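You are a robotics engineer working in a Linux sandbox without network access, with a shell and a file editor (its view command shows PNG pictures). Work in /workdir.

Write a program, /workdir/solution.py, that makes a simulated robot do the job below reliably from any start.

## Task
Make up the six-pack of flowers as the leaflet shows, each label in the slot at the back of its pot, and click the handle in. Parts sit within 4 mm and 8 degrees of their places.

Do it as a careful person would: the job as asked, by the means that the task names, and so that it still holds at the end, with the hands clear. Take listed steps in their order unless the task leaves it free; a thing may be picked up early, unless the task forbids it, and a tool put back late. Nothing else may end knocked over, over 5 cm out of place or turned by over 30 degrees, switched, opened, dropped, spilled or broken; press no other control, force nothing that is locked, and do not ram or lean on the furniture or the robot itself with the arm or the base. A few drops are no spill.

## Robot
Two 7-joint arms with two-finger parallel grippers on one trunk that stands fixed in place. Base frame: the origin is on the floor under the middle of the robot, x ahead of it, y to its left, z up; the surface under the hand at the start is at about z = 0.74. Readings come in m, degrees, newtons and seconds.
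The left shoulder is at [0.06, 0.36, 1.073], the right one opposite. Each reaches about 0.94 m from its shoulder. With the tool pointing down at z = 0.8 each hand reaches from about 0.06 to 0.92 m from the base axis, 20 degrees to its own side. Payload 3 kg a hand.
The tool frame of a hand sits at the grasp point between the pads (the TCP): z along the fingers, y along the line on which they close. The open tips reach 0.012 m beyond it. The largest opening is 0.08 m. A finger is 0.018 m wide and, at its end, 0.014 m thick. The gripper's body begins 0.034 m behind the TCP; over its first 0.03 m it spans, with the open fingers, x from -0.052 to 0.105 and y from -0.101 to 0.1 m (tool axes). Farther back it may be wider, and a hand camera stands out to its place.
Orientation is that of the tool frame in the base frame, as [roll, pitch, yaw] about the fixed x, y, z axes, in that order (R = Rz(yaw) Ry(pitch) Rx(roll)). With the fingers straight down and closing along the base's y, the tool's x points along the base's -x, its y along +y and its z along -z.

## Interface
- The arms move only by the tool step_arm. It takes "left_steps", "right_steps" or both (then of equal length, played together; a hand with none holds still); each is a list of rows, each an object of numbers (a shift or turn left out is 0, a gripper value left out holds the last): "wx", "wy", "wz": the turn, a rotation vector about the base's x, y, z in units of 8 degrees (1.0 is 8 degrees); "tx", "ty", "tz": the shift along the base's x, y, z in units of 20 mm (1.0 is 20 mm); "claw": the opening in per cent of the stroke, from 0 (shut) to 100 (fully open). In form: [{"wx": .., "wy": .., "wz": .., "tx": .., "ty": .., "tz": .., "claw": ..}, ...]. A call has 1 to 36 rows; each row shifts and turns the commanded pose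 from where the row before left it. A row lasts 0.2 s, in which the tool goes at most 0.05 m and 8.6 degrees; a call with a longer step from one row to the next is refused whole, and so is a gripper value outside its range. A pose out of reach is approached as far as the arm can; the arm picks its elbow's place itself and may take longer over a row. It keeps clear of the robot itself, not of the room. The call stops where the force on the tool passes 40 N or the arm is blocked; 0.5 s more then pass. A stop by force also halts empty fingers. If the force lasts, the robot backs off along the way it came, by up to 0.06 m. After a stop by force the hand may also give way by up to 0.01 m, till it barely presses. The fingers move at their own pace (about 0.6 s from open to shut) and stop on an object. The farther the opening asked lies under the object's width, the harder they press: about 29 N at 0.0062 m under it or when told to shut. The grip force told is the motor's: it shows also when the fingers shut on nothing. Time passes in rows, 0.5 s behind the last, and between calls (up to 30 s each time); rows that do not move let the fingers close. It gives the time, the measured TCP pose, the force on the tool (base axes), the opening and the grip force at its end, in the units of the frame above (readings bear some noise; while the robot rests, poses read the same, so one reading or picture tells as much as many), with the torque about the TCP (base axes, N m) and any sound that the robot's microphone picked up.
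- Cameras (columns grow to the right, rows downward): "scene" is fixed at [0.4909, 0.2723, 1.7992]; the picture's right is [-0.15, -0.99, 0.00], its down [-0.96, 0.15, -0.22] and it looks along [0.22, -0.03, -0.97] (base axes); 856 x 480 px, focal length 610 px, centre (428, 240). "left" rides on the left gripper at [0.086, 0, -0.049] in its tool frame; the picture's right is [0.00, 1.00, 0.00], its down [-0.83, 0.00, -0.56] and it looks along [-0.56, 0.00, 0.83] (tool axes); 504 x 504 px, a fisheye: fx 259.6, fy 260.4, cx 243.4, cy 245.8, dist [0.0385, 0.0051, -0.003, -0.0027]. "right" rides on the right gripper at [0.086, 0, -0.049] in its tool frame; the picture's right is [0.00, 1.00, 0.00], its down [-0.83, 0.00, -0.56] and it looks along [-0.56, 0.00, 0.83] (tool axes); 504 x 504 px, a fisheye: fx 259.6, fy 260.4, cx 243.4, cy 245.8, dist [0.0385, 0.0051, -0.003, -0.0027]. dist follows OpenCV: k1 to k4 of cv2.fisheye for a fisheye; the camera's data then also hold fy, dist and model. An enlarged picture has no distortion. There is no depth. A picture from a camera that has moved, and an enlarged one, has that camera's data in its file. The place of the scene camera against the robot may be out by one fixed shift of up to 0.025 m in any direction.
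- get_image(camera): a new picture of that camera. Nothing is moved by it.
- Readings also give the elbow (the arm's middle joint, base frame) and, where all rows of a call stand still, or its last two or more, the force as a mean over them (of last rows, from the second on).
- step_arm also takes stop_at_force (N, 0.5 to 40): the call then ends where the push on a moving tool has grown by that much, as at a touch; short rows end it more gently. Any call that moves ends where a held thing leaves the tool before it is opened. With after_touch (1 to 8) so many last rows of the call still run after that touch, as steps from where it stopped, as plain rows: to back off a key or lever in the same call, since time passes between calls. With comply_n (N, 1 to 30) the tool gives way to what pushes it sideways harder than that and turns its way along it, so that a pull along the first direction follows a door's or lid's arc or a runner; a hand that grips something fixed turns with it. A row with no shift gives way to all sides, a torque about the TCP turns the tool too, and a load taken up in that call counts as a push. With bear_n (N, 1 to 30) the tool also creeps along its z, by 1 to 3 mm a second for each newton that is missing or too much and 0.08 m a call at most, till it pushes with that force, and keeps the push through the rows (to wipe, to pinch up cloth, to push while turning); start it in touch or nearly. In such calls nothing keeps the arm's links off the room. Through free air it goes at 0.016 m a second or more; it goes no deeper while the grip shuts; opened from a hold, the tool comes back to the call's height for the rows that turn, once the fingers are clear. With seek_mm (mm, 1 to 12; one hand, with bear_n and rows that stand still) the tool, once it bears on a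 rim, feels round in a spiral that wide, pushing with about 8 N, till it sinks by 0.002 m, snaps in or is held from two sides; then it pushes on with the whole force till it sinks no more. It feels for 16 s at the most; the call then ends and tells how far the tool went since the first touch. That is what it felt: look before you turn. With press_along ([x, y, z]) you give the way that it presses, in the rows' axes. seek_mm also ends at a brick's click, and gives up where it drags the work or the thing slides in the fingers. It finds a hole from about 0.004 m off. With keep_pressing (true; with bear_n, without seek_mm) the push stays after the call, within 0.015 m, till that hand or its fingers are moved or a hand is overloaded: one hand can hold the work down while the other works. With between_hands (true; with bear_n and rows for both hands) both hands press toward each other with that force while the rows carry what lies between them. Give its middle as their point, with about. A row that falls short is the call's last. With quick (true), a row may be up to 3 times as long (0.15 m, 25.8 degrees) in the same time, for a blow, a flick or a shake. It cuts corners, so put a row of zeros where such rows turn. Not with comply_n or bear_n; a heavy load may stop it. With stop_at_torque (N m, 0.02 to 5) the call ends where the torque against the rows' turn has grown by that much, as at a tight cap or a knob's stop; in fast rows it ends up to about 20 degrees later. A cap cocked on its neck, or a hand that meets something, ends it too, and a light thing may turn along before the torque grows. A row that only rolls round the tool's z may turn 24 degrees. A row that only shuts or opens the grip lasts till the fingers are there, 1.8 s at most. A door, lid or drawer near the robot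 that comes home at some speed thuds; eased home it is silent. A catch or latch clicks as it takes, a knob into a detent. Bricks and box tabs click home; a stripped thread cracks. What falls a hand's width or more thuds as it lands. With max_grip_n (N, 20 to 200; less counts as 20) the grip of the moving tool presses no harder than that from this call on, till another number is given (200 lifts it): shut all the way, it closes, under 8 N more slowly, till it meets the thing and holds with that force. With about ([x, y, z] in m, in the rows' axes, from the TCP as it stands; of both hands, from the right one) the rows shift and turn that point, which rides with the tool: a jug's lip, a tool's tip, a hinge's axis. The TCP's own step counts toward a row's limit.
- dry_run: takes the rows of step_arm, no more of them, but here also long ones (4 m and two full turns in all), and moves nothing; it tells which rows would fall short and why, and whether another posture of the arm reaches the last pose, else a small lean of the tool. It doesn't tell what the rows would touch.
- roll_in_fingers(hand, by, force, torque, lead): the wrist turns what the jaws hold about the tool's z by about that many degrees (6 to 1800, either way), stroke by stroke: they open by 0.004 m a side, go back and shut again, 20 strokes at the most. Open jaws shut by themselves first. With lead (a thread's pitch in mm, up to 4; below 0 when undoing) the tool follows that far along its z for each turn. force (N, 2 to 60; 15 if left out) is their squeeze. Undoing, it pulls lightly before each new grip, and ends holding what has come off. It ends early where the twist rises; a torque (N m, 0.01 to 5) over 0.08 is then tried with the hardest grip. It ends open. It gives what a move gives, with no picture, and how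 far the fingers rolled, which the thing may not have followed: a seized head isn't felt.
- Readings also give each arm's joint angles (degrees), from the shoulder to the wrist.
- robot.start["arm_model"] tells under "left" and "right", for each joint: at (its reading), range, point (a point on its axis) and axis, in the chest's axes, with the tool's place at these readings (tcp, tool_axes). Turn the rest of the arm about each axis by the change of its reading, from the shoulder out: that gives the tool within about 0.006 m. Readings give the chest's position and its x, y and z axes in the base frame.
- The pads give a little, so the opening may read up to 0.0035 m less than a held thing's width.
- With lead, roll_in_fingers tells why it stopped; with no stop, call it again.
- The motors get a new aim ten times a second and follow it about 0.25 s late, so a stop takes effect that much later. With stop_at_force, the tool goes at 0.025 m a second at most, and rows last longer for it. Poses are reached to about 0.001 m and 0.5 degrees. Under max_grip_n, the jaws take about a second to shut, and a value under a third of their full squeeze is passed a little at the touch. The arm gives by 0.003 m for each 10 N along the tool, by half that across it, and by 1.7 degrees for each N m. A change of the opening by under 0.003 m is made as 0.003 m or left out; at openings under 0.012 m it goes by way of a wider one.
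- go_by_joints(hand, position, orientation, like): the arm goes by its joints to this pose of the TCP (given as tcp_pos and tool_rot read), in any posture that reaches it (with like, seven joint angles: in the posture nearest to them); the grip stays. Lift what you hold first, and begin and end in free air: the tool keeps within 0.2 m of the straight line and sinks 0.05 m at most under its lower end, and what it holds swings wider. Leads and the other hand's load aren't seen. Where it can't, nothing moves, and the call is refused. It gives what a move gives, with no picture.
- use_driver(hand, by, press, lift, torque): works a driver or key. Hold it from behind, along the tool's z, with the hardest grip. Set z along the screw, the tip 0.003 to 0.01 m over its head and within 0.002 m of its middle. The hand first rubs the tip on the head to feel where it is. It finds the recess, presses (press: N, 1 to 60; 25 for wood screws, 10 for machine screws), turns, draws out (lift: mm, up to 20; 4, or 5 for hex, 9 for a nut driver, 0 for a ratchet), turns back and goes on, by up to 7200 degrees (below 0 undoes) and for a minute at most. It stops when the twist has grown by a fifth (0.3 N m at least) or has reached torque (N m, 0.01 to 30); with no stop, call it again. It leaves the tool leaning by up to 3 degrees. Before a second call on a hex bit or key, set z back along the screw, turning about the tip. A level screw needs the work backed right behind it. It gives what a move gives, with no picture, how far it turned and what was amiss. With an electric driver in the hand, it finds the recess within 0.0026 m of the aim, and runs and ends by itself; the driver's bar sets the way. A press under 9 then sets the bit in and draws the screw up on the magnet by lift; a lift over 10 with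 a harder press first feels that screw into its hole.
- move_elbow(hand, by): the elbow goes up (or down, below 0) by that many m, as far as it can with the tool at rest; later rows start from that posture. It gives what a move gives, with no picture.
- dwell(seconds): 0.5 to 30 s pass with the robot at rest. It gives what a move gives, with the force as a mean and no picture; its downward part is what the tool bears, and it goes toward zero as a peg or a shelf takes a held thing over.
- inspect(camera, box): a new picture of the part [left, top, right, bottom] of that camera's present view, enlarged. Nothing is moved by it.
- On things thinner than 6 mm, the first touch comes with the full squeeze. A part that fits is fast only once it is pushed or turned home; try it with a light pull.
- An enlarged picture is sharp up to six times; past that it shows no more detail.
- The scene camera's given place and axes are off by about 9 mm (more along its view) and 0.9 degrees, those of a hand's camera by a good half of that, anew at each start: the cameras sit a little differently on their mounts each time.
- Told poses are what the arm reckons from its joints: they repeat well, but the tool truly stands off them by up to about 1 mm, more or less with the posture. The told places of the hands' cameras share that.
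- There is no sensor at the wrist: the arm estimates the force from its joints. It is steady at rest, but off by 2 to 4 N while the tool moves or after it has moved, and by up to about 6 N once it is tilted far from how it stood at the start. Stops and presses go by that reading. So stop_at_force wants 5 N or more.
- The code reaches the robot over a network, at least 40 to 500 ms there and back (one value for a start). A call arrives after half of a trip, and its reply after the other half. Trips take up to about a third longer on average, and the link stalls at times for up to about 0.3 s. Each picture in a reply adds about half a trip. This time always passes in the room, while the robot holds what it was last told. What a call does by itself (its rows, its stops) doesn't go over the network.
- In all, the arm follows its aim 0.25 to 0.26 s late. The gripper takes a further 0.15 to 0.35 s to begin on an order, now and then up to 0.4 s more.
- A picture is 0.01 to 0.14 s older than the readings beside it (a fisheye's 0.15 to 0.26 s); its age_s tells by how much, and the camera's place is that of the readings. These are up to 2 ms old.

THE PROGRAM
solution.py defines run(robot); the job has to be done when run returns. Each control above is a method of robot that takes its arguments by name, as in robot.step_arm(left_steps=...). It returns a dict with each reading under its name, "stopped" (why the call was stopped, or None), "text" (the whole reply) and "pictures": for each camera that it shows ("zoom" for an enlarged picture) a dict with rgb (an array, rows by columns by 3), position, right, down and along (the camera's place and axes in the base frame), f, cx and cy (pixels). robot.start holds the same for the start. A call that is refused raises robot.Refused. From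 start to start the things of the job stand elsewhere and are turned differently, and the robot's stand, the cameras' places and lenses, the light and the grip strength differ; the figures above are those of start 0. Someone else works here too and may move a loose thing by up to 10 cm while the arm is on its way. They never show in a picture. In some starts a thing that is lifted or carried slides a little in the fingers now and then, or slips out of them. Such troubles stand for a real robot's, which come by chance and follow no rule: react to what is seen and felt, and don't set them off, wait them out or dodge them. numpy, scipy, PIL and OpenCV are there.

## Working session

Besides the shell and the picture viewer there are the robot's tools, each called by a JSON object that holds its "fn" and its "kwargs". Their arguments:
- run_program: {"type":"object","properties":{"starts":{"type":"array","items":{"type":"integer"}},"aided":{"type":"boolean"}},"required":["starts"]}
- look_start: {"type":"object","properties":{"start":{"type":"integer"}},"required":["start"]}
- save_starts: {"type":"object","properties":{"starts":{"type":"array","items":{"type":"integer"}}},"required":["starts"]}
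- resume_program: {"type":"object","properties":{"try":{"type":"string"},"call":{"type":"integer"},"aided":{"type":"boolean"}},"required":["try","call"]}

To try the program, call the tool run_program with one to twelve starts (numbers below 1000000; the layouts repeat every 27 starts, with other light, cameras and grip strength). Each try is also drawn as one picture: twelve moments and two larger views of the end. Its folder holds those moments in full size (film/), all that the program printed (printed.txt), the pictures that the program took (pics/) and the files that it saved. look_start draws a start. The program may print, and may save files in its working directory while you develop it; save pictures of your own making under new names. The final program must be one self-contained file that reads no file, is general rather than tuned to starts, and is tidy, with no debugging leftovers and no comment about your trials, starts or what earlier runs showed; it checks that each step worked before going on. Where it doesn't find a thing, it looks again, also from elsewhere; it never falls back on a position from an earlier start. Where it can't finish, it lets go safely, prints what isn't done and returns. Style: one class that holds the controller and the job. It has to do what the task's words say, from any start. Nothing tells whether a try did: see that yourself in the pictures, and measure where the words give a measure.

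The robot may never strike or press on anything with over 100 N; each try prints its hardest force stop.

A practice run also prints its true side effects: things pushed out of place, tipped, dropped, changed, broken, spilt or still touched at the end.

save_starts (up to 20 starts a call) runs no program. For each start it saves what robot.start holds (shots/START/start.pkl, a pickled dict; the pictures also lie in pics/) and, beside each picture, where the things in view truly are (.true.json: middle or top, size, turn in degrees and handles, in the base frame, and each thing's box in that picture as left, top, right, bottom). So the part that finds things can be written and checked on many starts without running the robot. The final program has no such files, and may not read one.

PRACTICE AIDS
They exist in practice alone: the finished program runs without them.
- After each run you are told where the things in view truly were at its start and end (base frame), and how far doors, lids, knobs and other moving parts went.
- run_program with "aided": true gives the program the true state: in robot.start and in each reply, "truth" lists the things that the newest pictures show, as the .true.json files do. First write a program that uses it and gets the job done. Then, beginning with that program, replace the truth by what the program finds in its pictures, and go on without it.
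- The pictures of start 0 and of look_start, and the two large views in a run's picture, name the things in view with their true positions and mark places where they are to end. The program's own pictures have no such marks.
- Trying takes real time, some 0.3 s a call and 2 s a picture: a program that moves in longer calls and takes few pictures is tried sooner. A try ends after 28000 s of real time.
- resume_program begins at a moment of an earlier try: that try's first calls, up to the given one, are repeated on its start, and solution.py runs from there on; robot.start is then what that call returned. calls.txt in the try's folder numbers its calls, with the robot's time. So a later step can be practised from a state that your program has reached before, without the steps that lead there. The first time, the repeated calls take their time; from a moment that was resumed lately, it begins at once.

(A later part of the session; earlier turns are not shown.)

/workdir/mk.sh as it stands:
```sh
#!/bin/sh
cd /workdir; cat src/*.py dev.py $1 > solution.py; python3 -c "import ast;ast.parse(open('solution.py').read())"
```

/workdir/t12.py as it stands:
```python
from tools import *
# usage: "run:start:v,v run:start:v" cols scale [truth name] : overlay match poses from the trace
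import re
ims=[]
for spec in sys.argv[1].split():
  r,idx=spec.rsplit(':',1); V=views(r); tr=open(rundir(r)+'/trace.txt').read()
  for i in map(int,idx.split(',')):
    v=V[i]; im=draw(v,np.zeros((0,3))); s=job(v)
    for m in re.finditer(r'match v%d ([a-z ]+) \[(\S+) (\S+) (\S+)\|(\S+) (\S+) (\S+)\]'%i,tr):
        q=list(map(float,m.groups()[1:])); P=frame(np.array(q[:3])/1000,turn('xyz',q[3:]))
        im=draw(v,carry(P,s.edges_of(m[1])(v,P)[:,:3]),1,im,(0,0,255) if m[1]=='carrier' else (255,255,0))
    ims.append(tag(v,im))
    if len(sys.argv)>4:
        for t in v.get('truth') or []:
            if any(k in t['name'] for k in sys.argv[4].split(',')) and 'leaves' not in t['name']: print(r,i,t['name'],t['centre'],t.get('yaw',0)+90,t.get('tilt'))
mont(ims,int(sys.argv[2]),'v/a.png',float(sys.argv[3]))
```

```bash
cd /workdir && grep -n "left the tool" runs/*/trace.txt | grep -v TEXT | cut -c1-150; sed -n '/left the tool/,$p' runs/023_start69/trace.txt | sed 's/  */ /g' | cut -c1-170 | head -n 20; for d in runs/02[2-9]* runs/03*; do echo -n "$(basename $d):$(grep -c '> set_label' $d/trace.txt) "; done
```

```text
runs/023_start62/trace.txt:90: 82  move left STOP [609.6 116.4 858.8|180.0 -34.9 -10.8] err [ 0.8 -0.2  3.7] F [-1.4 -0.8  1.6] w 0.0319 18 (left hand
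runs/023_start66/trace.txt:96: 91  move left STOP [853.8 52.8 896.9|180.0 -30.0 -9.7] err [-0.5 -0.9 42.1] F [ 1.4 -1.6  1.6] w 0.0371 9 (left hand): 
runs/023_start69/trace.txt:23: 31  move left STOP [636.5 460.2 860.4|179.9 -18.1 85.8] err [-73.7 236.7  14.8] F [-0.3 -0.3  0.6] w 0 6 (left hand): t
runs/024_start66/trace.txt:5:  5 move left STOP [832.7 30.7 834.6|179.9 -29.7 -8.9] err [-0.8 -0.2 -0.5] F [-0.6 -0.3 -0.1] w 0.0423 4 (left hand): th
runs/025_start66/trace.txt:6:  9 move left STOP [838.6 29.3 839.7|-179.9 -49.9 -8.5] err [-0.1 -0.3 -0.1] F [ 1.2 -0.4  0.6] w 0.0438 4 (left hand): t
 31 TEXT stopped in row 6 (left hand): the held thing left the tool; the commanded pose is now the measured one
 31 move left STOP [636.5 460.2 860.4|179.9 -18.1 85.8] err [-73.7 236.7 14.8] F [-0.3 -0.3 0.6] w 0 6 (left hand): the held thing left the tool; the commanded p
 32 HELD deck true-believed(tool) [ 5. -14.2 104.5] tilt 0 believed 0.1 w 0
 32 > mourn left
 33 claw left 0.07 -> 0.07
 33 > search (deck)
 35 match v12 deck [625.8 494.9 756.7|-0.0 0.1 -4.0] 0.94
 35 < search v12
 35 < mourn False
 35 < lay_deck False
 35 > lay_deck
 37 match v13 deck [625.1 494.8 756.6|0.0 0.0 -4.0] 1.00
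 40 claw left 0 -> 0.0246
 42 HELD deck true-believed(tool) [-0.1 0.3 0.5] tilt 0 believed 0.2 w 0.0246
 42 match v14 deck [709.9 219.8 839.0|-0.2 -0.1 -7.9] 0.88
 42 match v14 carrier [710.0 219.9 739.9|-0.0 0.0 -7.6] 0.90
 43 > line_up 0.01
 44 HELD deck true-believed(tool) [ 0.2 -0.1 0.5] tilt 0 believed 0.2 w 0.0246
 44 match v15 deck [709.7 219.8 785.3|-0.1 -0.1 -7.9] 0.96
 44 match v15 carrier [709.9 219.7 740.0|-0.0 -0.0 -7.6] 0.96
022_start63:0 023_start61:7 023_start62:0 023_start64:6 023_start65:6 023_start66:0 023_start67:6 023_start68:0 023_start69:0 024_start66:0 025_start66:0 026_start61:0 027_start61:0 028_start66:0 029_start66:0 030_start66:0 031_start66:0 032_start70:0 032_start71:6 032_start72:6 032_start73:0 032_start74:6 032_start75:6 032_start76:6 032_start77:6 032_start78:6 032_start79:0 033_start70:0 034_start0:0 034_start1:0 034_start2:0 034_start3:0 035_start70:0 035_start73:6 035_start79:6 
```

```bash
cd /workdir && ./mk.sh
```

```text
(no output)
```

{"fn": "run_program", "kwargs": {"starts": [80,81,82,83,84,85,86,87,88,89], "aided": true}}

```text
start 80: the program ran to its end; ended at 576 s after 298 calls; force stops 0; side effects: none; picture: runs/036_start80/film.png
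truly, at the start (base frame, m): plant carrier middle [0.752, 0.216, 0.758], turned -82.0 degrees; pot deck middle [0.65, 0.498, 0.758], turned -97.0 degrees; red flower middle [0.847, -0.073, 0.768], turned -74.0 degrees; red label middle [0.595, -0.045, 0.78], turned -76.0 degrees; yellow flower middle [0.755, -0.203, 0.768], turned -99.0 degrees; yellow label middle [0.658, -0.086, 0.78], turned -76.0 degrees; purple flower middle [0.736, 0.014, 0.768], turned -82.0 degrees; purple label middle [0.63, 0.021, 0.78], turned -76.0 degrees; white flower middle [0.866, -0.165, 0.768], turned -116.0 degrees; white label middle [0.611, -0.097, 0.78], turned -76.0 degrees; orange flower middle [0.736, -0.07, 0.768], turned -77.0 degrees; orange label middle [0.584, 0.009, 0.78], turned -76.0 degrees; pink flower middle [0.824, 0.007, 0.768], turned -80.0 degrees; pink label middle [0.644, -0.032, 0.78], turned -76.0 degrees; carrier handle middle [0.789, 0.506, 0.819], turned -87.0 degrees; yellow flower leaves middle [0.752, -0.201, 0.822], turned to 0.0 degrees (shut 0.0, open 75.0)
truly, at the end (base frame, m): plant carrier middle [0.752, 0.216, 0.758], turned -82.0 degrees; pot deck middle [0.752, 0.215, 0.771], turned -82.0 degrees; red flower middle [0.777, 0.292, 0.773], turned -82.0 degrees; red label middle [0.793, 0.294, 0.809], turned -82.0 degrees; yellow flower middle [0.788, 0.221, 0.773], turned -82.0 degrees; yellow label middle [0.803, 0.223, 0.809], turned -82.0 degrees; purple flower middle [0.798, 0.149, 0.773], turned -82.0 degrees; purple label middle [0.813, 0.151, 0.809], turned -82.0 degrees; white flower middle [0.706, 0.282, 0.773], turned -82.0 degrees; white label middle [0.721, 0.283, 0.809], turned -82.0 degrees; orange flower middle [0.716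, 0.21, 0.773], turned -82.0 degrees; orange label middle [0.732, 0.212, 0.809], turned -82.0 degrees; pink flower middle [0.726, 0.139, 0.773], turned -81.0 degrees; pink label middle [0.743, 0.143, 0.809], turned -81.0 degrees; carrier handle middle [0.752, 0.216, 0.82], turned -82.0 degrees; deck rest middle [0.65, 0.498, 0.748], turned -97.0 degrees
truly, parts that move: yellow flower leaves turns from 0 (shut) to 75 (open) degrees: 0 at the start, 0 to 0 on the way, 0 at the end; purple flower leaves turns from 0 (shut) to 75 (open) degrees: -0 at the start, -0 to -0 on the way, -0 at the end; orange flower leaves turns from 0 (shut) to 75 (open) degrees: -0 at the start, -0 to -0 on the way, -0 at the end; red flower leaves turns from 0 (shut) to 75 (open) degrees: 0 at the start, 0 to 0 on the way, 0 at the end; pink flower leaves turns from 0 (shut) to 75 (open) degrees: -0 at the start, -0 to 0.1 on the way, -0 at the end; white flower leaves turns from 0 (shut) to 75 (open) degrees: -0 at the start, -0 to -0 on the way, -0 at the end

start 81: the program ran to its end; ended at 632 s after 299 calls; force stops 0; side effects: none; picture: runs/036_start81/film.png
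truly, at the start (base frame, m): plant carrier middle [0.752, 0.229, 0.758], turned -102.0 degrees; pot deck middle [0.644, 0.507, 0.758], turned -98.0 degrees; red flower middle [0.888, -0.053, 0.768], turned -82.0 degrees; red label middle [0.623, -0.035, 0.78], turned -89.0 degrees; yellow flower middle [0.748, -0.205, 0.768], turned -131.0 degrees; yellow label middle [0.674, -0.089, 0.78], turned -89.0 degrees; purple flower middle [0.734, 0.041, 0.768], turned -96.0 degrees; purple label middle [0.672, 0.021, 0.78], turned -89.0 degrees; white flower middle [0.811, -0.073, 0.768], turned -88.0 degrees; white label middle [0.626, -0.09, 0.78], turned -89.0 degrees; orange flower middle [0.738, -0.099, 0.768], turned -90.0 degrees; orange label middle [0.624, 0.02, 0.78], turned -89.0 degrees; pink flower middle [0.837, 0.029, 0.768], turned -100.0 degrees; pink label middle [0.673, -0.034, 0.78], turned -89.0 degrees; carrier handle middle [0.825, 0.535, 0.819], turned -78.0 degrees; orange flower leaves middle [0.734, -0.1, 0.821], turned to -0.0 degrees (shut 0.0, open 75.0)
truly, at the end (base frame, m): plant carrier middle [0.752, 0.229, 0.758], turned -102.0 degrees; pot deck middle [0.752, 0.228, 0.771], turned -102.0 degrees; red flower middle [0.802, 0.291, 0.773], turned -102.0 degrees; red label middle [0.817, 0.288, 0.809], turned -101.0 degrees; yellow flower middle [0.787, 0.221, 0.773], turned -102.0 degrees; yellow label middle [0.803, 0.218, 0.809], turned -102.0 degrees; purple flower middle [0.773, 0.151, 0.773], turned -102.0 degrees; purple label middle [0.79, 0.147, 0.809], turned -102.0 degrees; white flower middle [0.731, 0.306, 0.773], turned -102.0 degrees; white label middle [0.746, 0.303, 0.809], turned -102.0 degrees; orange flower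 middle [0.716, 0.235, 0.773], turned -102.0 degrees; orange label middle [0.731, 0.232, 0.809], turned -102.0 degrees; pink flower middle [0.701, 0.166, 0.773], turned -102.0 degrees; pink label middle [0.718, 0.161, 0.809], turned -104.0 degrees; carrier handle middle [0.752, 0.229, 0.82], turned -102.0 degrees; deck rest middle [0.644, 0.507, 0.748], turned -98.0 degrees
truly, parts that move: orange flower leaves turns from 0 (shut) to 75 (open) degrees: -0 at the start, -0 to -0 on the way, -0 at the end; purple flower leaves turns from 0 (shut) to 75 (open) degrees: -0 at the start, -0 to -0 on the way, -0 at the end; yellow flower leaves turns from 0 (shut) to 75 (open) degrees: 0 at the start, 0 to 0 on the way, 0 at the end; white flower leaves turns from 0 (shut) to 75 (open) degrees: -0 at the start, -0 to -0 on the way, -0 at the end; pink flower leaves turns from 0 (shut) to 75 (open) degrees: -0 at the start, -0 to 1.9 on the way, -0 at the end; red flower leaves turns from 0 (shut) to 75 (open) degrees: 0 at the start, 0 to 0 on the way, 0 at the end

start 82: the program ran to its end; ended at 600 s after 302 calls; force stops 0; side effects: none; picture: runs/036_start82/film.png
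truly, at the start (base frame, m): plant carrier middle [0.706, 0.217, 0.758], turned -82.0 degrees; pot deck middle [0.708, 0.502, 0.758], turned -102.0 degrees; red flower middle [0.901, -0.079, 0.768], turned -114.0 degrees; red label middle [0.576, -0.051, 0.78], turned -86.0 degrees; yellow flower middle [0.661, -0.204, 0.768], turned -113.0 degrees; yellow label middle [0.631, -0.102, 0.78], turned -86.0 degrees; purple flower middle [0.707, 0.017, 0.768], turned -76.0 degrees; purple label middle [0.623, 0.008, 0.78], turned -86.0 degrees; white flower middle [0.752, -0.173, 0.768], turned -95.0 degrees; white label middle [0.583, -0.105, 0.78], turned -86.0 degrees; orange flower middle [0.751, -0.092, 0.768], turned -90.0 degrees; orange label middle [0.575, 0.005, 0.78], turned -86.0 degrees; pink flower middle [0.886, 0.022, 0.768], turned -121.0 degrees; pink label middle [0.627, -0.047, 0.78], turned -86.0 degrees; carrier handle middle [0.891, 0.516, 0.819], turned -88.0 degrees; yellow flower leaves middle [0.658, -0.202, 0.822], turned to 0.0 degrees (shut 0.0, open 75.0)
truly, at the end (base frame, m): plant carrier middle [0.706, 0.217, 0.758], turned -82.0 degrees; pot deck middle [0.706, 0.217, 0.771], turned -82.0 degrees; red flower middle [0.731, 0.293, 0.773], turned -82.0 degrees; red label middle [0.747, 0.295, 0.809], turned -81.0 degrees; yellow flower middle [0.742, 0.222, 0.773], turned -82.0 degrees; yellow label middle [0.757, 0.225, 0.809], turned -81.0 degrees; purple flower middle [0.752, 0.15, 0.773], turned -83.0 degrees; purple label middle [0.768, 0.152, 0.809], turned -81.0 degrees; white flower middle [0.66, 0.283, 0.773], turned -82.0 degrees; white label middle [0.677, 0.285, 0.809], turned -82.0 degrees; orange flower middle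 [0.671, 0.211, 0.773], turned -82.0 degrees; orange label middle [0.687, 0.213, 0.809], turned -81.0 degrees; pink flower middle [0.68, 0.141, 0.773], turned -82.0 degrees; pink label middle [0.698, 0.143, 0.809], turned -82.0 degrees; carrier handle middle [0.706, 0.217, 0.82], turned -82.0 degrees; deck rest middle [0.708, 0.502, 0.748], turned -102.0 degrees
truly, parts that move: yellow flower leaves turns from 0 (shut) to 75 (open) degrees: 0 at the start, 0 to 0 on the way, 0 at the end; purple flower leaves turns from 0 (shut) to 75 (open) degrees: -0 at the start, -0 to -0 on the way, -0 at the end; pink flower leaves turns from 0 (shut) to 75 (open) degrees: -0 at the start, -0.2 to -0 on the way, -0 at the end; red flower leaves turns from 0 (shut) to 75 (open) degrees: 0 at the start, 0 to 0 on the way, 0 at the end; orange flower leaves turns from 0 (shut) to 75 (open) degrees: -0 at the start, -0 to -0 on the way, -0 at the end; white flower leaves turns from 0 (shut) to 75 (open) degrees: -0 at the start, -0 to -0 on the way, -0 at the end

start 83: the program ran to its end; ended at 616 s after 319 calls; force stops 0; side effects: none; picture: runs/036_start83/film.png
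truly, at the start (base frame, m): plant carrier middle [0.746, 0.203, 0.758], turned -88.0 degrees; pot deck middle [0.727, 0.504, 0.758], turned -96.0 degrees; red flower middle [0.859, -0.078, 0.768], turned -92.0 degrees; red label middle [0.611, -0.034, 0.78], turned -86.0 degrees; yellow flower middle [0.736, -0.18, 0.768], turned -105.0 degrees; yellow label middle [0.666, -0.085, 0.78], turned -86.0 degrees; purple flower middle [0.764, 0.005, 0.768], turned -73.0 degrees; purple label middle [0.658, 0.025, 0.78], turned -86.0 degrees; white flower middle [0.826, -0.167, 0.768], turned -114.0 degrees; white label middle [0.618, -0.089, 0.78], turned -86.0 degrees; orange flower middle [0.757, -0.073, 0.768], turned -96.0 degrees; orange label middle [0.61, 0.021, 0.78], turned -86.0 degrees; pink flower middle [0.879, -0.002, 0.768], turned -94.0 degrees; pink label middle [0.662, -0.03, 0.78], turned -86.0 degrees; carrier handle middle [0.876, 0.46, 0.819], turned -88.0 degrees; yellow flower leaves middle [0.733, -0.177, 0.822], turned to 0.0 degrees (shut 0.0, open 75.0)
truly, at the end (base frame, m): plant carrier middle [0.746, 0.203, 0.758], turned -88.0 degrees; pot deck middle [0.746, 0.203, 0.771], turned -88.0 degrees; red flower middle [0.779, 0.276, 0.773], turned -88.0 degrees; red label middle [0.796, 0.276, 0.809], turned -88.0 degrees; yellow flower middle [0.781, 0.205, 0.773], turned -88.0 degrees; yellow label middle [0.799, 0.206, 0.809], turned -88.0 degrees; purple flower middle [0.784, 0.132, 0.773], turned -88.0 degrees; purple label middle [0.8, 0.132, 0.809], turned -88.0 degrees; white flower middle [0.708, 0.274, 0.773], turned -88.0 degrees; white label middle [0.74, 0.031, 0.741], turned -43.0 degrees; orange flower middle [0.71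, 0.201, 0.773], turned -88.0 degrees; orange label middle [0.725, 0.201, 0.809], turned -88.0 degrees; pink flower middle [0.713, 0.13, 0.773], turned -87.0 degrees; pink label middle [0.731, 0.132, 0.809], turned -87.0 degrees; carrier handle middle [0.876, 0.46, 0.819], turned -88.0 degrees; white flower leaves middle [0.703, 0.274, 0.827], turned to -0.0 degrees (shut 0.0, open 75.0)
truly, parts that move: yellow flower leaves turns from 0 (shut) to 75 (open) degrees: 0 at the start, 0 to 0 on the way, 0 at the end; purple flower leaves turns from 0 (shut) to 75 (open) degrees: -0 at the start, -0 to -0 on the way, -0 at the end; orange flower leaves turns from 0 (shut) to 75 (open) degrees: -0 at the start, -0 to -0 on the way, -0 at the end; white flower leaves turns from 0 (shut) to 75 (open) degrees: -0 at the start, -0 to -0 on the way, -0 at the end; red flower leaves turns from 0 (shut) to 75 (open) degrees: 0 at the start, 0 to 0 on the way, 0 at the end; pink flower leaves turns from 0 (shut) to 75 (open) degrees: -0 at the start, -0 to 2.3 on the way, -0 at the end
 put in its place")
RuntimeError: the white label could not be put in its place

start 84: the program ran to its end; ended at 823 s after 376 calls; force stops 0; side effects: none; picture: runs/036_start84/film.png
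truly, at the start (base frame, m): plant carrier middle [0.787, 0.207, 0.758], turned -89.0 degrees; pot deck middle [0.646, 0.51, 0.758], turned -83.0 degrees; red flower middle [0.824, -0.059, 0.768], turned -98.0 degrees; red label middle [0.623, -0.052, 0.78], turned -81.0 degrees; yellow flower middle [0.696, -0.208, 0.768], turned -114.0 degrees; yellow label middle [0.681, -0.099, 0.78], turned -81.0 degrees; purple flower middle [0.745, 0.025, 0.768], turned -89.0 degrees; purple label middle [0.665, 0.01, 0.78], turned -81.0 degrees; white flower middle [0.839, -0.184, 0.768], turned -102.0 degrees; white label middle [0.634, -0.106, 0.78], turned -81.0 degrees; orange flower middle [0.747, -0.064, 0.768], turned -100.0 degrees; orange label middle [0.617, 0.003, 0.78], turned -81.0 degrees; pink flower middle [0.846, 0.021, 0.768], turned -114.0 degrees; pink label middle [0.673, -0.045, 0.78], turned -81.0 degrees; carrier handle middle [0.854, 0.504, 0.819], turned -65.0 degrees; yellow flower leaves middle [0.693, -0.205, 0.822], turned to 0.0 degrees (shut 0.0, open 75.0)
truly, at the end (base frame, m): plant carrier middle [0.788, 0.207, 0.758], turned -89.0 degrees; pot deck middle [0.787, 0.206, 0.771], turned -89.0 degrees; red flower middle [0.822, 0.28, 0.773], turned -89.0 degrees; red label middle [0.837, 0.28, 0.809], turned -89.0 degrees; yellow flower middle [0.823, 0.208, 0.773], turned -89.0 degrees; yellow label middle [0.84, 0.208, 0.809], turned -89.0 degrees; purple flower middle [0.824, 0.135, 0.773], turned -89.0 degrees; purple label middle [0.84, 0.136, 0.809], turned -89.0 degrees; white flower middle [0.75, 0.277, 0.773], turned -89.0 degrees; white label middle [0.766, 0.277, 0.809], turned -89.0 degrees; orange flower middle [0.751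, 0.207, 0.773], turned -89.0 degrees; orange label middle [0.768, 0.207, 0.809], turned -89.0 degrees; pink flower middle [0.752, 0.135, 0.773], turned -89.0 degrees; pink label middle [0.768, 0.135, 0.809], turned -94.0 degrees; carrier handle middle [0.788, 0.207, 0.82], turned -89.0 degrees; deck rest middle [0.646, 0.51, 0.748], turned -83.0 degrees
truly, parts that move: yellow flower leaves turns from 0 (shut) to 75 (open) degrees: 0 at the start, 0 to 0 on the way, 0 at the end; purple flower leaves turns from 0 (shut) to 75 (open) degrees: -0 at the start, -0 to -0 on the way, -0 at the end; pink flower leaves turns from 0 (shut) to 75 (open) degrees: -0 at the start, -0.1 to 0.1 on the way, -0 at the end; white flower leaves turns from 0 (shut) to 75 (open) degrees: -0 at the start, -0 to -0 on the way, -0 at the end; orange flower leaves turns from 0 (shut) to 75 (open) degrees: -0 at the start, -0 to 0.1 on the way, -0 at the end; red flower leaves turns from 0 (shut) to 75 (open) degrees: 0 at the start, 0 to 0 on the way, 0 at the end

start 85: the program ran to its end; ended at 387 s after 139 calls; force stops 0; side effects: none; picture: runs/036_start85/film.png
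truly, at the start (base frame, m): plant carrier middle [0.791, 0.197, 0.758], turned -94.0 degrees; pot deck middle [0.628, 0.484, 0.758], turned -87.0 degrees; red flower middle [0.834, -0.065, 0.768], turned -76.0 degrees; red label middle [0.594, -0.011, 0.78], turned -90.0 degrees; yellow flower middle [0.746, -0.191, 0.768], turned -102.0 degrees; yellow label middle [0.644, -0.066, 0.78], turned -90.0 degrees; purple flower middle [0.737, 0.008, 0.768], turned -92.0 degrees; purple label middle [0.644, 0.044, 0.78], turned -90.0 degrees; white flower middle [0.873, -0.139, 0.768], turned -89.0 degrees; white label middle [0.596, -0.066, 0.78], turned -90.0 degrees; orange flower middle [0.742, -0.087, 0.768], turned -86.0 degrees; orange label middle [0.596, 0.044, 0.78], turned -90.0 degrees; pink flower middle [0.843, 0.014, 0.768], turned -83.0 degrees; pink label middle [0.644, -0.011, 0.78], turned -90.0 degrees; carrier handle middle [0.829, 0.498, 0.819], turned -79.0 degrees; yellow flower leaves middle [0.743, -0.189, 0.822], turned to 0.0 degrees (shut 0.0, open 75.0)
truly, at the end (base frame, m): plant carrier middle [0.791, 0.197, 0.758], turned -94.0 degrees; pot deck middle [0.791, 0.196, 0.771], turned -94.0 degrees; red flower middle [0.822, -0.042, 0.768], turned 169.0 degrees; red label middle [0.594, -0.011, 0.78], turned -90.0 degrees; yellow flower middle [0.827, 0.194, 0.773], turned -94.0 degrees; yellow label middle [0.644, -0.066, 0.78], turned -90.0 degrees; purple flower middle [0.822, 0.121, 0.773], turned -93.0 degrees; purple label middle [0.644, 0.044, 0.78], turned -90.0 degrees; white flower middle [0.672, 0.24, 0.768], turned -177.0 degrees; white label middle [0.596, -0.066, 0.78], turned -90.0 degrees; orange flower middle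 [0.76, 0.397, 0.768], turned -90.0 degrees; orange label middle [0.596, 0.044, 0.78], turned -90.0 degrees; pink flower middle [0.847, 0.041, 0.768], turned -116.0 degrees; pink label middle [0.644, -0.011, 0.78], turned -90.0 degrees; carrier handle middle [0.829, 0.498, 0.819], turned -79.0 degrees; yellow flower leaves middle [0.824, 0.196, 0.827], turned to 0.0 degrees (shut 0.0, open 75.0)
truly, parts that move: yellow flower leaves turns from 0 (shut) to 75 (open) degrees: 0 at the start, 0 to 0 on the way, 0 at the end; purple flower leaves turns from 0 (shut) to 75 (open) degrees: -0 at the start, -0 to -0 on the way, 0 at the end; pink flower leaves turns from 0 (shut) to 75 (open) degrees: -0 at the start, -0 to -0 on the way, -0 at the end; orange flower leaves turns from 0 (shut) to 75 (open) degrees: -0 at the start, -0 to -0 on the way, -0 at the end; red flower leaves turns from 0 (shut) to 75 (open) degrees: 0 at the start, -6.4 to 0.4 on the way, 0 at the end; white flower leaves turns from 0 (shut) to 75 (open) degrees: -0 at the start, -0 to -0 on the way, -0 at the end
t the remaining pots")
RuntimeError: no way was found to set the remaining pots

start 86: the program ran to its end; ended at 594 s after 301 calls; force stops 0; side effects: none; picture: runs/036_start86/film.png
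truly, at the start (base frame, m): plant carrier middle [0.758, 0.188, 0.758], turned -90.0 degrees; pot deck middle [0.687, 0.534, 0.758], turned -114.0 degrees; red flower middle [0.898, -0.043, 0.768], turned -66.0 degrees; red label middle [0.582, 0.008, 0.78], turned -89.0 degrees; yellow flower middle [0.747, -0.192, 0.768], turned -112.0 degrees; yellow label middle [0.633, -0.046, 0.78], turned -89.0 degrees; purple flower middle [0.713, 0.012, 0.768], turned -76.0 degrees; purple label middle [0.632, 0.064, 0.78], turned -89.0 degrees; white flower middle [0.849, -0.208, 0.768], turned -100.0 degrees; white label middle [0.585, -0.047, 0.78], turned -89.0 degrees; orange flower middle [0.753, -0.103, 0.768], turned -116.0 degrees; orange label middle [0.584, 0.063, 0.78], turned -89.0 degrees; pink flower middle [0.906, 0.148, 0.768], turned -126.0 degrees; pink label middle [0.632, 0.009, 0.78], turned -89.0 degrees; carrier handle middle [0.9, 0.498, 0.819], turned -95.0 degrees; yellow flower leaves middle [0.744, -0.189, 0.822], turned to 0.0 degrees (shut 0.0, open 75.0)
truly, at the end (base frame, m): plant carrier middle [0.758, 0.187, 0.758], turned -90.0 degrees; pot deck middle [0.757, 0.187, 0.771], turned -90.0 degrees; red flower middle [0.794, 0.259, 0.773], turned -91.0 degrees; red label middle [0.809, 0.258, 0.809], turned -91.0 degrees; yellow flower middle [0.794, 0.187, 0.773], turned -91.0 degrees; yellow label middle [0.811, 0.186, 0.809], turned -91.0 degrees; purple flower middle [0.793, 0.115, 0.773], turned -91.0 degrees; purple label middle [0.809, 0.115, 0.809], turned -91.0 degrees; white flower middle [0.722, 0.259, 0.773], turned -91.0 degrees; white label middle [0.737, 0.259, 0.809], turned -91.0 degrees; orange flower middle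 [0.722, 0.187, 0.773], turned -90.0 degrees; orange label middle [0.74, 0.187, 0.809], turned -90.0 degrees; pink flower middle [0.72, 0.116, 0.773], turned -90.0 degrees; pink label middle [0.738, 0.117, 0.809], turned -93.0 degrees; carrier handle middle [0.758, 0.187, 0.82], turned -90.0 degrees; deck rest middle [0.687, 0.534, 0.748], turned -114.0 degrees
truly, parts that move: yellow flower leaves turns from 0 (shut) to 75 (open) degrees: 0 at the start, 0 to 0 on the way, 0 at the end; orange flower leaves turns from 0 (shut) to 75 (open) degrees: -0 at the start, -0 to -0 on the way, -0 at the end; purple flower leaves turns from 0 (shut) to 75 (open) degrees: -0 at the start, -0 to -0 on the way, -0 at the end; pink flower leaves turns from 0 (shut) to 75 (open) degrees: -0 at the start, -0.1 to 0.1 on the way, -0 at the end; red flower leaves turns from 0 (shut) to 75 (open) degrees: 0 at the start, 0 to 0 on the way, 0 at the end; white flower leaves turns from 0 (shut) to 75 (open) degrees: -0 at the start, -0 to -0 on the way, -0 at the end

start 87: the program ran to its end; ended at 774 s after 335 calls; force stops 0; side effects: none; picture: runs/036_start87/film.png
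truly, at the start (base frame, m): plant carrier middle [0.749, 0.237, 0.758], turned -99.0 degrees; pot deck middle [0.662, 0.547, 0.758], turned -93.0 degrees; red flower middle [0.834, -0.045, 0.768], turned -79.0 degrees; red label middle [0.594, -0.108, 0.78], turned -78.0 degrees; yellow flower middle [0.758, -0.182, 0.768], turned -72.0 degrees; yellow label middle [0.655, -0.152, 0.78], turned -78.0 degrees; purple flower middle [0.67, 0.04, 0.768], turned -58.0 degrees; purple label middle [0.632, -0.044, 0.78], turned -78.0 degrees; white flower middle [0.896, -0.166, 0.768], turned -120.0 degrees; white label middle [0.608, -0.162, 0.78], turned -78.0 degrees; orange flower middle [0.754, -0.09, 0.768], turned -69.0 degrees; orange label middle [0.585, -0.054, 0.78], turned -78.0 degrees; pink flower middle [0.831, 0.034, 0.768], turned -83.0 degrees; pink label middle [0.643, -0.098, 0.78], turned -78.0 degrees; carrier handle middle [0.822, 0.55, 0.819], turned -88.0 degrees; yellow flower leaves middle [0.754, -0.181, 0.822], turned to 0.0 degrees (shut 0.0, open 75.0)
truly, at the end (base frame, m): plant carrier middle [0.749, 0.237, 0.758], turned -99.0 degrees; pot deck middle [0.749, 0.237, 0.771], turned -99.0 degrees; red flower middle [0.796, 0.303, 0.773], turned -99.0 degrees; red label middle [0.814, 0.301, 0.809], turned -99.0 degrees; yellow flower middle [0.784, 0.232, 0.773], turned -99.0 degrees; yellow label middle [0.802, 0.23, 0.809], turned -99.0 degrees; purple flower middle [0.774, 0.16, 0.773], turned -99.0 degrees; purple label middle [0.791, 0.158, 0.809], turned -99.0 degrees; white flower middle [0.725, 0.314, 0.773], turned -99.0 degrees; white label middle [0.74, 0.312, 0.809], turned -99.0 degrees; orange flower middle [0.714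, 0.241, 0.773], turned -99.0 degrees; orange label middle [0.73, 0.239, 0.809], turned -99.0 degrees; pink flower middle [0.702, 0.172, 0.773], turned -99.0 degrees; pink label middle [0.72, 0.167, 0.809], turned -99.0 degrees; carrier handle middle [0.749, 0.237, 0.82], turned -99.0 degrees; deck rest middle [0.662, 0.547, 0.748], turned -93.0 degrees
truly, parts that move: yellow flower leaves turns from 0 (shut) to 75 (open) degrees: 0 at the start, 0 to 0 on the way, 0 at the end; purple flower leaves turns from 0 (shut) to 75 (open) degrees: -0 at the start, -0 to -0 on the way, -0 at the end; orange flower leaves turns from 0 (shut) to 75 (open) degrees: -0 at the start, -0 to -0 on the way, -0 at the end; red flower leaves turns from 0 (shut) to 75 (open) degrees: 0 at the start, 0 to 0 on the way, 0 at the end; pink flower leaves turns from 0 (shut) to 75 (open) degrees: -0 at the start, -0 to 1.8 on the way, -0 at the end; white flower leaves turns from 0 (shut) to 75 (open) degrees: -0 at the start, -0 to -0 on the way, -0 at the end

start 88: the program ran to its end; ended at 757 s after 309 calls; force stops 0; side effects: none; picture: runs/036_start88/film.png
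truly, at the start (base frame, m): plant carrier middle [0.715, 0.201, 0.758], turned -107.0 degrees; pot deck middle [0.635, 0.51, 0.758], turned -100.0 degrees; red flower middle [0.833, -0.083, 0.768], turned -101.0 degrees; red label middle [0.592, -0.089, 0.78], turned -84.0 degrees; yellow flower middle [0.735, -0.193, 0.768], turned -107.0 degrees; yellow label middle [0.649, -0.138, 0.78], turned -84.0 degrees; purple flower middle [0.758, 0.015, 0.768], turned -91.0 degrees; purple label middle [0.636, -0.029, 0.78], turned -84.0 degrees; white flower middle [0.828, -0.203, 0.768], turned -66.0 degrees; white label middle [0.601, -0.143, 0.78], turned -84.0 degrees; orange flower middle [0.751, -0.063, 0.768], turned -83.0 degrees; orange label middle [0.589, -0.034, 0.78], turned -84.0 degrees; pink flower middle [0.844, 0.004, 0.768], turned -90.0 degrees; pink label middle [0.643, -0.083, 0.78], turned -84.0 degrees; carrier handle middle [0.809, 0.51, 0.819], turned -78.0 degrees; yellow flower leaves middle [0.733, -0.191, 0.822], turned to 0.0 degrees (shut 0.0, open 75.0)
truly, at the end (base frame, m): plant carrier middle [0.716, 0.201, 0.758], turned -108.0 degrees; pot deck middle [0.717, 0.201, 0.771], turned -108.0 degrees; red flower middle [0.772, 0.259, 0.773], turned -108.0 degrees; red label middle [0.787, 0.254, 0.809], turned -107.0 degrees; yellow flower middle [0.752, 0.19, 0.773], turned -107.0 degrees; yellow label middle [0.766, 0.186, 0.809], turned -107.0 degrees; purple flower middle [0.729, 0.122, 0.773], turned -108.0 degrees; purple label middle [0.745, 0.117, 0.809], turned -108.0 degrees; white flower middle [0.704, 0.281, 0.773], turned -108.0 degrees; white label middle [0.72, 0.276, 0.809], turned -108.0 degrees; orange flower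 middle [0.683, 0.211, 0.773], turned -108.0 degrees; orange label middle [0.699, 0.207, 0.809], turned -108.0 degrees; pink flower middle [0.66, 0.144, 0.773], turned -108.0 degrees; pink label middle [0.677, 0.139, 0.809], turned -111.0 degrees; carrier handle middle [0.716, 0.201, 0.82], turned -108.0 degrees; deck rest middle [0.635, 0.51, 0.748], turned -100.0 degrees
truly, parts that move: yellow flower leaves turns from 0 (shut) to 75 (open) degrees: 0 at the start, -0.5 to 0 on the way, 0 at the end; purple flower leaves turns from 0 (shut) to 75 (open) degrees: -0 at the start, -0 to -0 on the way, -0 at the end; white flower leaves turns from 0 (shut) to 75 (open) degrees: -0 at the start, -0 to -0 on the way, -0 at the end; orange flower leaves turns from 0 (shut) to 75 (open) degrees: -0 at the start, -0 to -0 on the way, -0 at the end; red flower leaves turns from 0 (shut) to 75 (open) degrees: 0 at the start, 0 to 0 on the way, 0 at the end; pink flower leaves turns from 0 (shut) to 75 (open) degrees: -0 at the start, -0 to 1.2 on the way, -0 at the end

start 89: the program ran to its end; ended at 614 s after 299 calls; force stops 0; side effects: none; picture: runs/036_start89/film.png
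truly, at the start (base frame, m): plant carrier middle [0.746, 0.193, 0.758], turned -87.0 degrees; pot deck middle [0.671, 0.544, 0.758], turned -105.0 degrees; red flower middle [0.907, -0.08, 0.768], turned -81.0 degrees; red label middle [0.601, -0.063, 0.78], turned -85.0 degrees; yellow flower middle [0.708, -0.206, 0.768], turned -79.0 degrees; yellow label middle [0.657, -0.113, 0.78], turned -85.0 degrees; purple flower middle [0.721, 0.015, 0.768], turned -85.0 degrees; purple label middle [0.647, -0.003, 0.78], turned -85.0 degrees; white flower middle [0.792, -0.204, 0.768], turned -75.0 degrees; white label middle [0.609, -0.117, 0.78], turned -85.0 degrees; orange flower middle [0.758, -0.072, 0.768], turned -74.0 degrees; orange label middle [0.599, -0.008, 0.78], turned -85.0 degrees; pink flower middle [0.88, 0.012, 0.768], turned -103.0 degrees; pink label middle [0.652, -0.058, 0.78], turned -85.0 degrees; carrier handle middle [0.904, 0.406, 0.819], turned -89.0 degrees; yellow flower leaves middle [0.704, -0.205, 0.822], turned to 0.0 degrees (shut 0.0, open 75.0)
truly, at the end (base frame, m): plant carrier middle [0.746, 0.193, 0.758], turned -87.0 degrees; pot deck middle [0.746, 0.193, 0.771], turned -88.0 degrees; red flower middle [0.779, 0.266, 0.773], turned -88.0 degrees; red label middle [0.794, 0.266, 0.809], turned -88.0 degrees; yellow flower middle [0.782, 0.194, 0.773], turned -88.0 degrees; yellow label middle [0.797, 0.195, 0.809], turned -88.0 degrees; purple flower middle [0.785, 0.122, 0.773], turned -88.0 degrees; purple label middle [0.802, 0.121, 0.809], turned -88.0 degrees; white flower middle [0.707, 0.263, 0.773], turned -88.0 degrees; white label middle [0.723, 0.264, 0.809], turned -88.0 degrees; orange flower middle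 [0.711, 0.192, 0.773], turned -88.0 degrees; orange label middle [0.728, 0.193, 0.809], turned -88.0 degrees; pink flower middle [0.713, 0.119, 0.773], turned -88.0 degrees; pink label middle [0.731, 0.12, 0.809], turned -88.0 degrees; carrier handle middle [0.746, 0.193, 0.82], turned -87.0 degrees; deck rest middle [0.671, 0.544, 0.748], turned -105.0 degrees
truly, parts that move: yellow flower leaves turns from 0 (shut) to 75 (open) degrees: 0 at the start, 0 to 0 on the way, 0 at the end; purple flower leaves turns from 0 (shut) to 75 (open) degrees: -0 at the start, -0 to -0 on the way, -0 at the end; pink flower leaves turns from 0 (shut) to 75 (open) degrees: -0 at the start, -0 to 1.7 on the way, -0 at the end; red flower leaves turns from 0 (shut) to 75 (open) degrees: 0 at the start, 0 to 0 on the way, 0 at the end; orange flower leaves turns from 0 (shut) to 75 (open) degrees: -0 at the start, -0 to -0 on the way, -0 at the end; white flower leaves turns from 0 (shut) to 75 (open) degrees: -0 at the start, -0 to -0 on the way, -0 at the end
```

```bash
cd /workdir && python3 sm.py 036 125 | awk '/==/{n=0} {n++; if(n<26) print}'
```

```text
== 036_start80 298   576.1
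123 HELD pink true-believed(tool) [-3.3 0.8 0.1] tilt 4 believed 0.2 w 0.0517
236 move left STOP [749.5 142.3 856.5|179.8 -0.2 98.7] err [ 0.3 0. -0.5] F [2.8 0.5 0.9] w 0 8 (left hand): touch; the comma
281 HELD handle true-believed(tool) [ 1.1 -3.9 -2.2] tilt 4 believed 0.1 w 0.017
282 HELD handle true-believed(tool) [ 1.1 -3.9 -2.2] tilt 4 believed 0.1 w 0.017
283 HELD handle true-believed(tool) [ 1.1 -3.9 -2.2] tilt 4 believed 0.1 w 0.017
296 move left SHORT [752.3 215.6 955.8|150.9 0.4 97.5] err [ 0.3 0.7 -12.5] F [ 1.8 -0.6 -0.4] w 0.04 
== 036_start81 299   631.4
== 036_start82 302   599.9
 36 HELD deck true-believed(tool) [-1.7 0.2 4.7] tilt 1 believed 0.0 w 0.0245
138 TEXT stopped in row 5 (left hand): the held thing left the tool; the commanded pose is now the measured one
138 SLIP [827.1 100.1 897.0|-179.9 -25.1 -8.8] 0.0344
139 > search (pink white)
151 HELD white true-believed(tool) [-1. 0.1 0.1] tilt 3 believed 0.2 w 0.0517
168 HELD pink true-believed(tool) [2.8 0.1 4.3] tilt 0 believed 0.3 w 0.0521
168 match v57 pink None 0.29
249 match v80 pink label None 0.39
290 HELD handle true-believed(tool) [-0.7 -3. -1.6] tilt 3 believed 0.2 w 0.0173
291 HELD handle true-believed(tool) [-0.7 -3. -1.6] tilt 3 believed 0.2 w 0.0173
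292 HELD handle true-believed(tool) [-0.7 -3. -1.6] tilt 3 believed 0.2 w 0.0173
== 036_start83 319   615.3
 65 HELD yellow true-believed(tool) [-0.5 -1.6 -3.2] tilt 0 believed 0.2 w 0.0517
 75 TRUE orange flower [0.753, -0.163, 0.768] -10 tilt 0 was [0.757, -0.073, 0.768]
 75 match v29 orange None 0.04
 75 < take_pot False
 75 > search (purple red pink orange white)
143 HELD red true-believed(tool) [-1.8 -0.7 0.6] tilt 3 believed 0.3 w 0.0517
170 TEXT stopped in row 5 (left hand): the held thing left the tool; the commanded pose is now the measured one
170 SLIP [867.3 0.4 909.4|179.9 -34.8 -3.9] 0.0418
171 > search (pink orange)
292 TEXT heard: thud
292 TEXT stopped in row 10 (left hand): the held thing left the tool; the commanded pose is now the measured one
292 SLIP [657.8 50.5 940.5|-179.6 0.1 93.1] 0
301 HELD white label true-believed(tool) [-242.8 7.9 102.6] tilt 90 believed 0.3 w 0
301 match v96 white label None 0.13
303 HELD white label true-believed(tool) [-242.6 7.5 182.4] tilt 90 believed 0.3 w 0
303 < set_label False
305 HELD white label true-believed(tool) [-243. 6.1 103.1] tilt 90 believed 0.3 w 0
305 match v98 white label None 0.11
307 HELD white label true-believed(tool) [-242.1 6.5 183. ] tilt 90 believed 0.3 w 0
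307 < set_label False
309 HELD white label true-believed(tool) [-244.8 7.2 100.3] tilt 90 believed 0.4 w 0
309 match v100 white label None 0.11
311 HELD white label true-believed(tool) [-245.2 7.8 180.4] tilt 90 believed 0.4 w 0
311 < set_label False
== 036_start84 376   823.4
 31 TEXT stopped in row 18 (left hand): the held thing left the tool; the commanded pose is now the measured one
 31 SLIP [787.2 210.9 845.1|179.6 -18.0 91.5] 0
 34 match v11 deck None 0.27
 34 > search (deck)
 36 < lay_deck False
 56 TRUE yellow flower [0.751, -0.27, 0.768] -22 tilt 0 was [0.696, -0.208, 0.768]
 56 match v20 yellow None 0.05
 56 < take_pot False
 56 > search (purple yellow red pink orange white)
165 TEXT stopped in row 6 (left hand): the held thing left the tool; the commanded pose is now the measured one
165 SLIP [648.9 135.5 918.9|179.7 -29.8 -9.0] 0.0396
166 > search (pink orange white)
196 match v67 orange None 0.35
214 HELD orange true-believed(tool) [-3.1 0.4 0.6] tilt 4 believed 0.3 w 0.0516
215 HELD orange true-believed(tool) [-2.1 0.4 -1.4] tilt 4 believed 0.5 w 0.0516
257 HELD white true-believed(tool) [-2.4 -0.9 0.6] tilt 3 believed 0.1 w 0.0516
258 HELD white true-believed(tool) [-1.4 -0.4 -0.6] tilt 3 believed 0.5 w 0.0516
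== 036_start85 139   386.8
 92 TEXT heard: thud
 92 TEXT stopped in row 7 (right hand): the held thing left the tool; the commanded pose is now the measured one
 92 SLIP [796.8 -48.0 920.2|-179.9 -29.2 5.4] 0.0319
 93 > search (red pink orange white)
113 HELD red true-believed(tool) [-1. -1.6 0.6] tilt 4 believed 0.0 w 0.0524
113 match v40 red None 0.21
113 match v40 red None 0.31
132 > search (red pink orange white)
137 > search (red pink orange white)
139 Error RuntimeError('no way was found to set the remaining pots')
== 036_start86 301   593.5
142 TRUE pink flower [0.908, 0.234, 0.768] -5 tilt 0 was [0.884, 0.308, 0.768]
142 match v48 pink None 0.03
142 < take_pot False
142 > search (pink white)
== 036_start87 335   774.2
 90 TRUE orange flower [0.798, -0.126, 0.768] 19 tilt 0 was [0.754, -0.09, 0.768]
 90 match v31 orange None 0.04
 90 < take_pot False
 90 > search (red pink orange white)
202 match v67 block None 0.44
202 > search (block)
205 < set_label False
208 match v69 block None 0.44
208 > search (block)
211 < set_label False
214 match v71 block None 0.43
214 > search (block)
217 < set_label False
220 match v73 block None 0.44
220 > search (block)
223 < set_label False
226 match v75 block None 0.43
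226 > search (block)
229 < set_label False
== 036_start88 309   756.9
 50 TEXT stopped in row 5 (left hand): the held thing left the tool; the commanded pose is now the measured one
 50 SLIP [718.4 -187.7 916.4|-179.8 -25.1 -16.5] 0.035
 51 > search (purple yellow red pink orange white)
 86 HELD yellow true-believed(tool) [ 1.3 -0. 2.2] tilt 0 believed 3.3 w 0.0517
 88 move left STOP [735.5 194.9 824.8|-179.8 -33.8 -17.6] err [ 0.5 -0.2 35.1] F [ 0.1 2.5 -1.2] w 0.0517 1 (left hand): touc
 90 HELD yellow true-believed(tool) [2.3 0.6 1.9] tilt 4 believed 0.4 w 0.0517
 91 HELD yellow true-believed(tool) [1.9 0.5 1.7] tilt 4 believed 0.6 w 0.0517
== 036_start89 299   614
117 TRUE pink flower [0.841, 0.512, 0.768] 1 tilt 0 was [0.83, 0.434, 0.768]
117 match v40 pink None 0.06
117 < take_pot False
117 > search (pink orange white)
```

```bash
cd /workdir && sed -n '/SLIP/,$p' runs/036_start85/trace.txt | sed 's/  */ /g' | cut -c1-200 | grep -v "HELD\|claw"; sed -n '/read_labels/,$p' runs/036_start87/trace.txt | sed 's/  */ /g' | cut -c1-150 | head -n 12; python3 t12.py "036:85:40,43,44,45 036:87:66,67" 3 0.9
```

```text
 92 SLIP [796.8 -48.0 920.2|-179.9 -29.2 5.4] 0.0319
 93 > search (red pink orange white)
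 96 TRUE red flower [0.812, -0.015, 0.774] -21 tilt 43 was [0.834, -0.065, 0.768]
 96 TRUE pink flower [0.845, 0.039, 0.768] -21 tilt 0 was [0.843, 0.014, 0.768]
102 find_fallen 0.2576 -> [805.4 -32.1 754.1|0.3 44.0 69.0]
102 find_fallen 0.2576 -> None
104 < search v33
104 plan_recovery red -> ((red left [820.3 -42.7 740.0|0.0 0.0 -13.1]))
104 > take_pot red left [820.3 -42.7 740.0|0.0 0.0 -13.1]
106 match v38 red [805.3 -32.4 754.1|0.3 44.0 69.2] 0.98
108 match v39 red [805.7 -32.2 754.0|0.3 44.0 69.2] 1.00
111 < take_pot True
111 > put_pot red left [820.3 -42.7 740.0|0.0 0.0 -13.1]
113 match v40 red None 0.21
113 match v40 red None 0.31
115 move left STOP [801.0 -38.1 793.1|179.9 -55.3 -13.1] err [ 0.6 -0. 7.4] F [-3.6 0. -0.8] w 0.0521 3 (left hand): touch; the commanded pose now li
118 TRUE red flower [0.822, -0.042, 0.768] -101 tilt 0 was [0.822, -0.041, 0.827]
118 match v41 red [822.7 -42.1 740.1|-0.0 -0.0 -10.9] 0.74
118 < put_pot True
118 plan_pots -> None
118 plan_loosening -> ((white right [670.3 237.3 740.0|0.0 0.0 -5.2]))
118 > take_pot white right [670.3 237.3 740.0|0.0 0.0 -5.2]
121 match v42 white [873.5 -140.0 740.1|0.0 -0.0 2.2] 0.84
121 match v42 white slot [890.2 -138.0 791.1|0.0 -0.0 1.7] 1.00
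123 match v43 white [874.2 -139.6 739.9|-0.0 0.0 0.9] 0.72
125 < take_pot True
125 > put_pot white right [670.3 237.3 740.0|0.0 0.0 -5.2]
127 match v44 white [672.0 237.6 800.5|-0.0 0.1 -5.5] 0.66
129 move right STOP [648.2 239.4 792.6|179.9 45.0 176.2] err [0.5 0.7 7.6] F [-0.9 0.1 -1.4] w 0.0524 3 (right hand): touch; the commanded pose now l
132 TRUE white flower [0.672, 0.24, 0.768] -87 tilt 0 was [0.673, 0.239, 0.828]
132 match v45 white [672.2 238.5 740.0|-0.0 0.0 -1.2] 0.63
132 < put_pot True
132 plan_pots -> None
132 plan_loosening -> None
132 > search (red pink orange white)
133 move_elbow right [56.8, 58.7, -9.9, 67.4, -49.6, 38.3, 93.1]
135 move_elbow left [-47.4, 16.4, 25.3, 115.5, -4.2, 40.5, -160.6]
137 < search v46
137 plan_pots -> None
137 plan_loosening -> None
137 > search (red pink orange white)
139 < search v47
139 plan_pots -> None
139 plan_loosening -> None
139 Error RuntimeError('no way was found to set the remaining pots')
139 end (deck purple yellow) {left[2.0 -4.2 -0.9|0.4 0.1 -0.0] right[-3.3 -1.3 1.1|-0.1 0.8 -0.1]} clock 386.8
178 > read_labels
181 match v61 block [619.8 -102.4 740.0|-0.0 -0.0 12.3] 0.84
181 > set_label purple
183 match v62 block [619.6 -102.8 740.0|-0.0 -0.0 12.4] 0.63
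186 claw left 0 -> 0.0007
188 > line_up 0.003
189 HELD purple label true-believed(tool) [-0.3 -0.2 -0.6] tilt 0 believed 0.2 w 0.0007
189 match v63 purple label [789.9 159.1 807.4|0.0 0.2 -8.6] 0.88
189 match v63 purple slot [790.1 158.6 796.0|-0.0 -0.0 -8.5] 1.00
191 HELD purple label true-believed(tool) [-0.6 -0. 0. ] tilt 0 believed 0.2 w 0.0007
191 match v64 purple label [790.2 159.1 799.0|-0.0 0.3 -8.5] 0.85
191 match v64 purple slot [790.0 158.2 795.9|-0.0 -0.0 -8.7] 1.00
```

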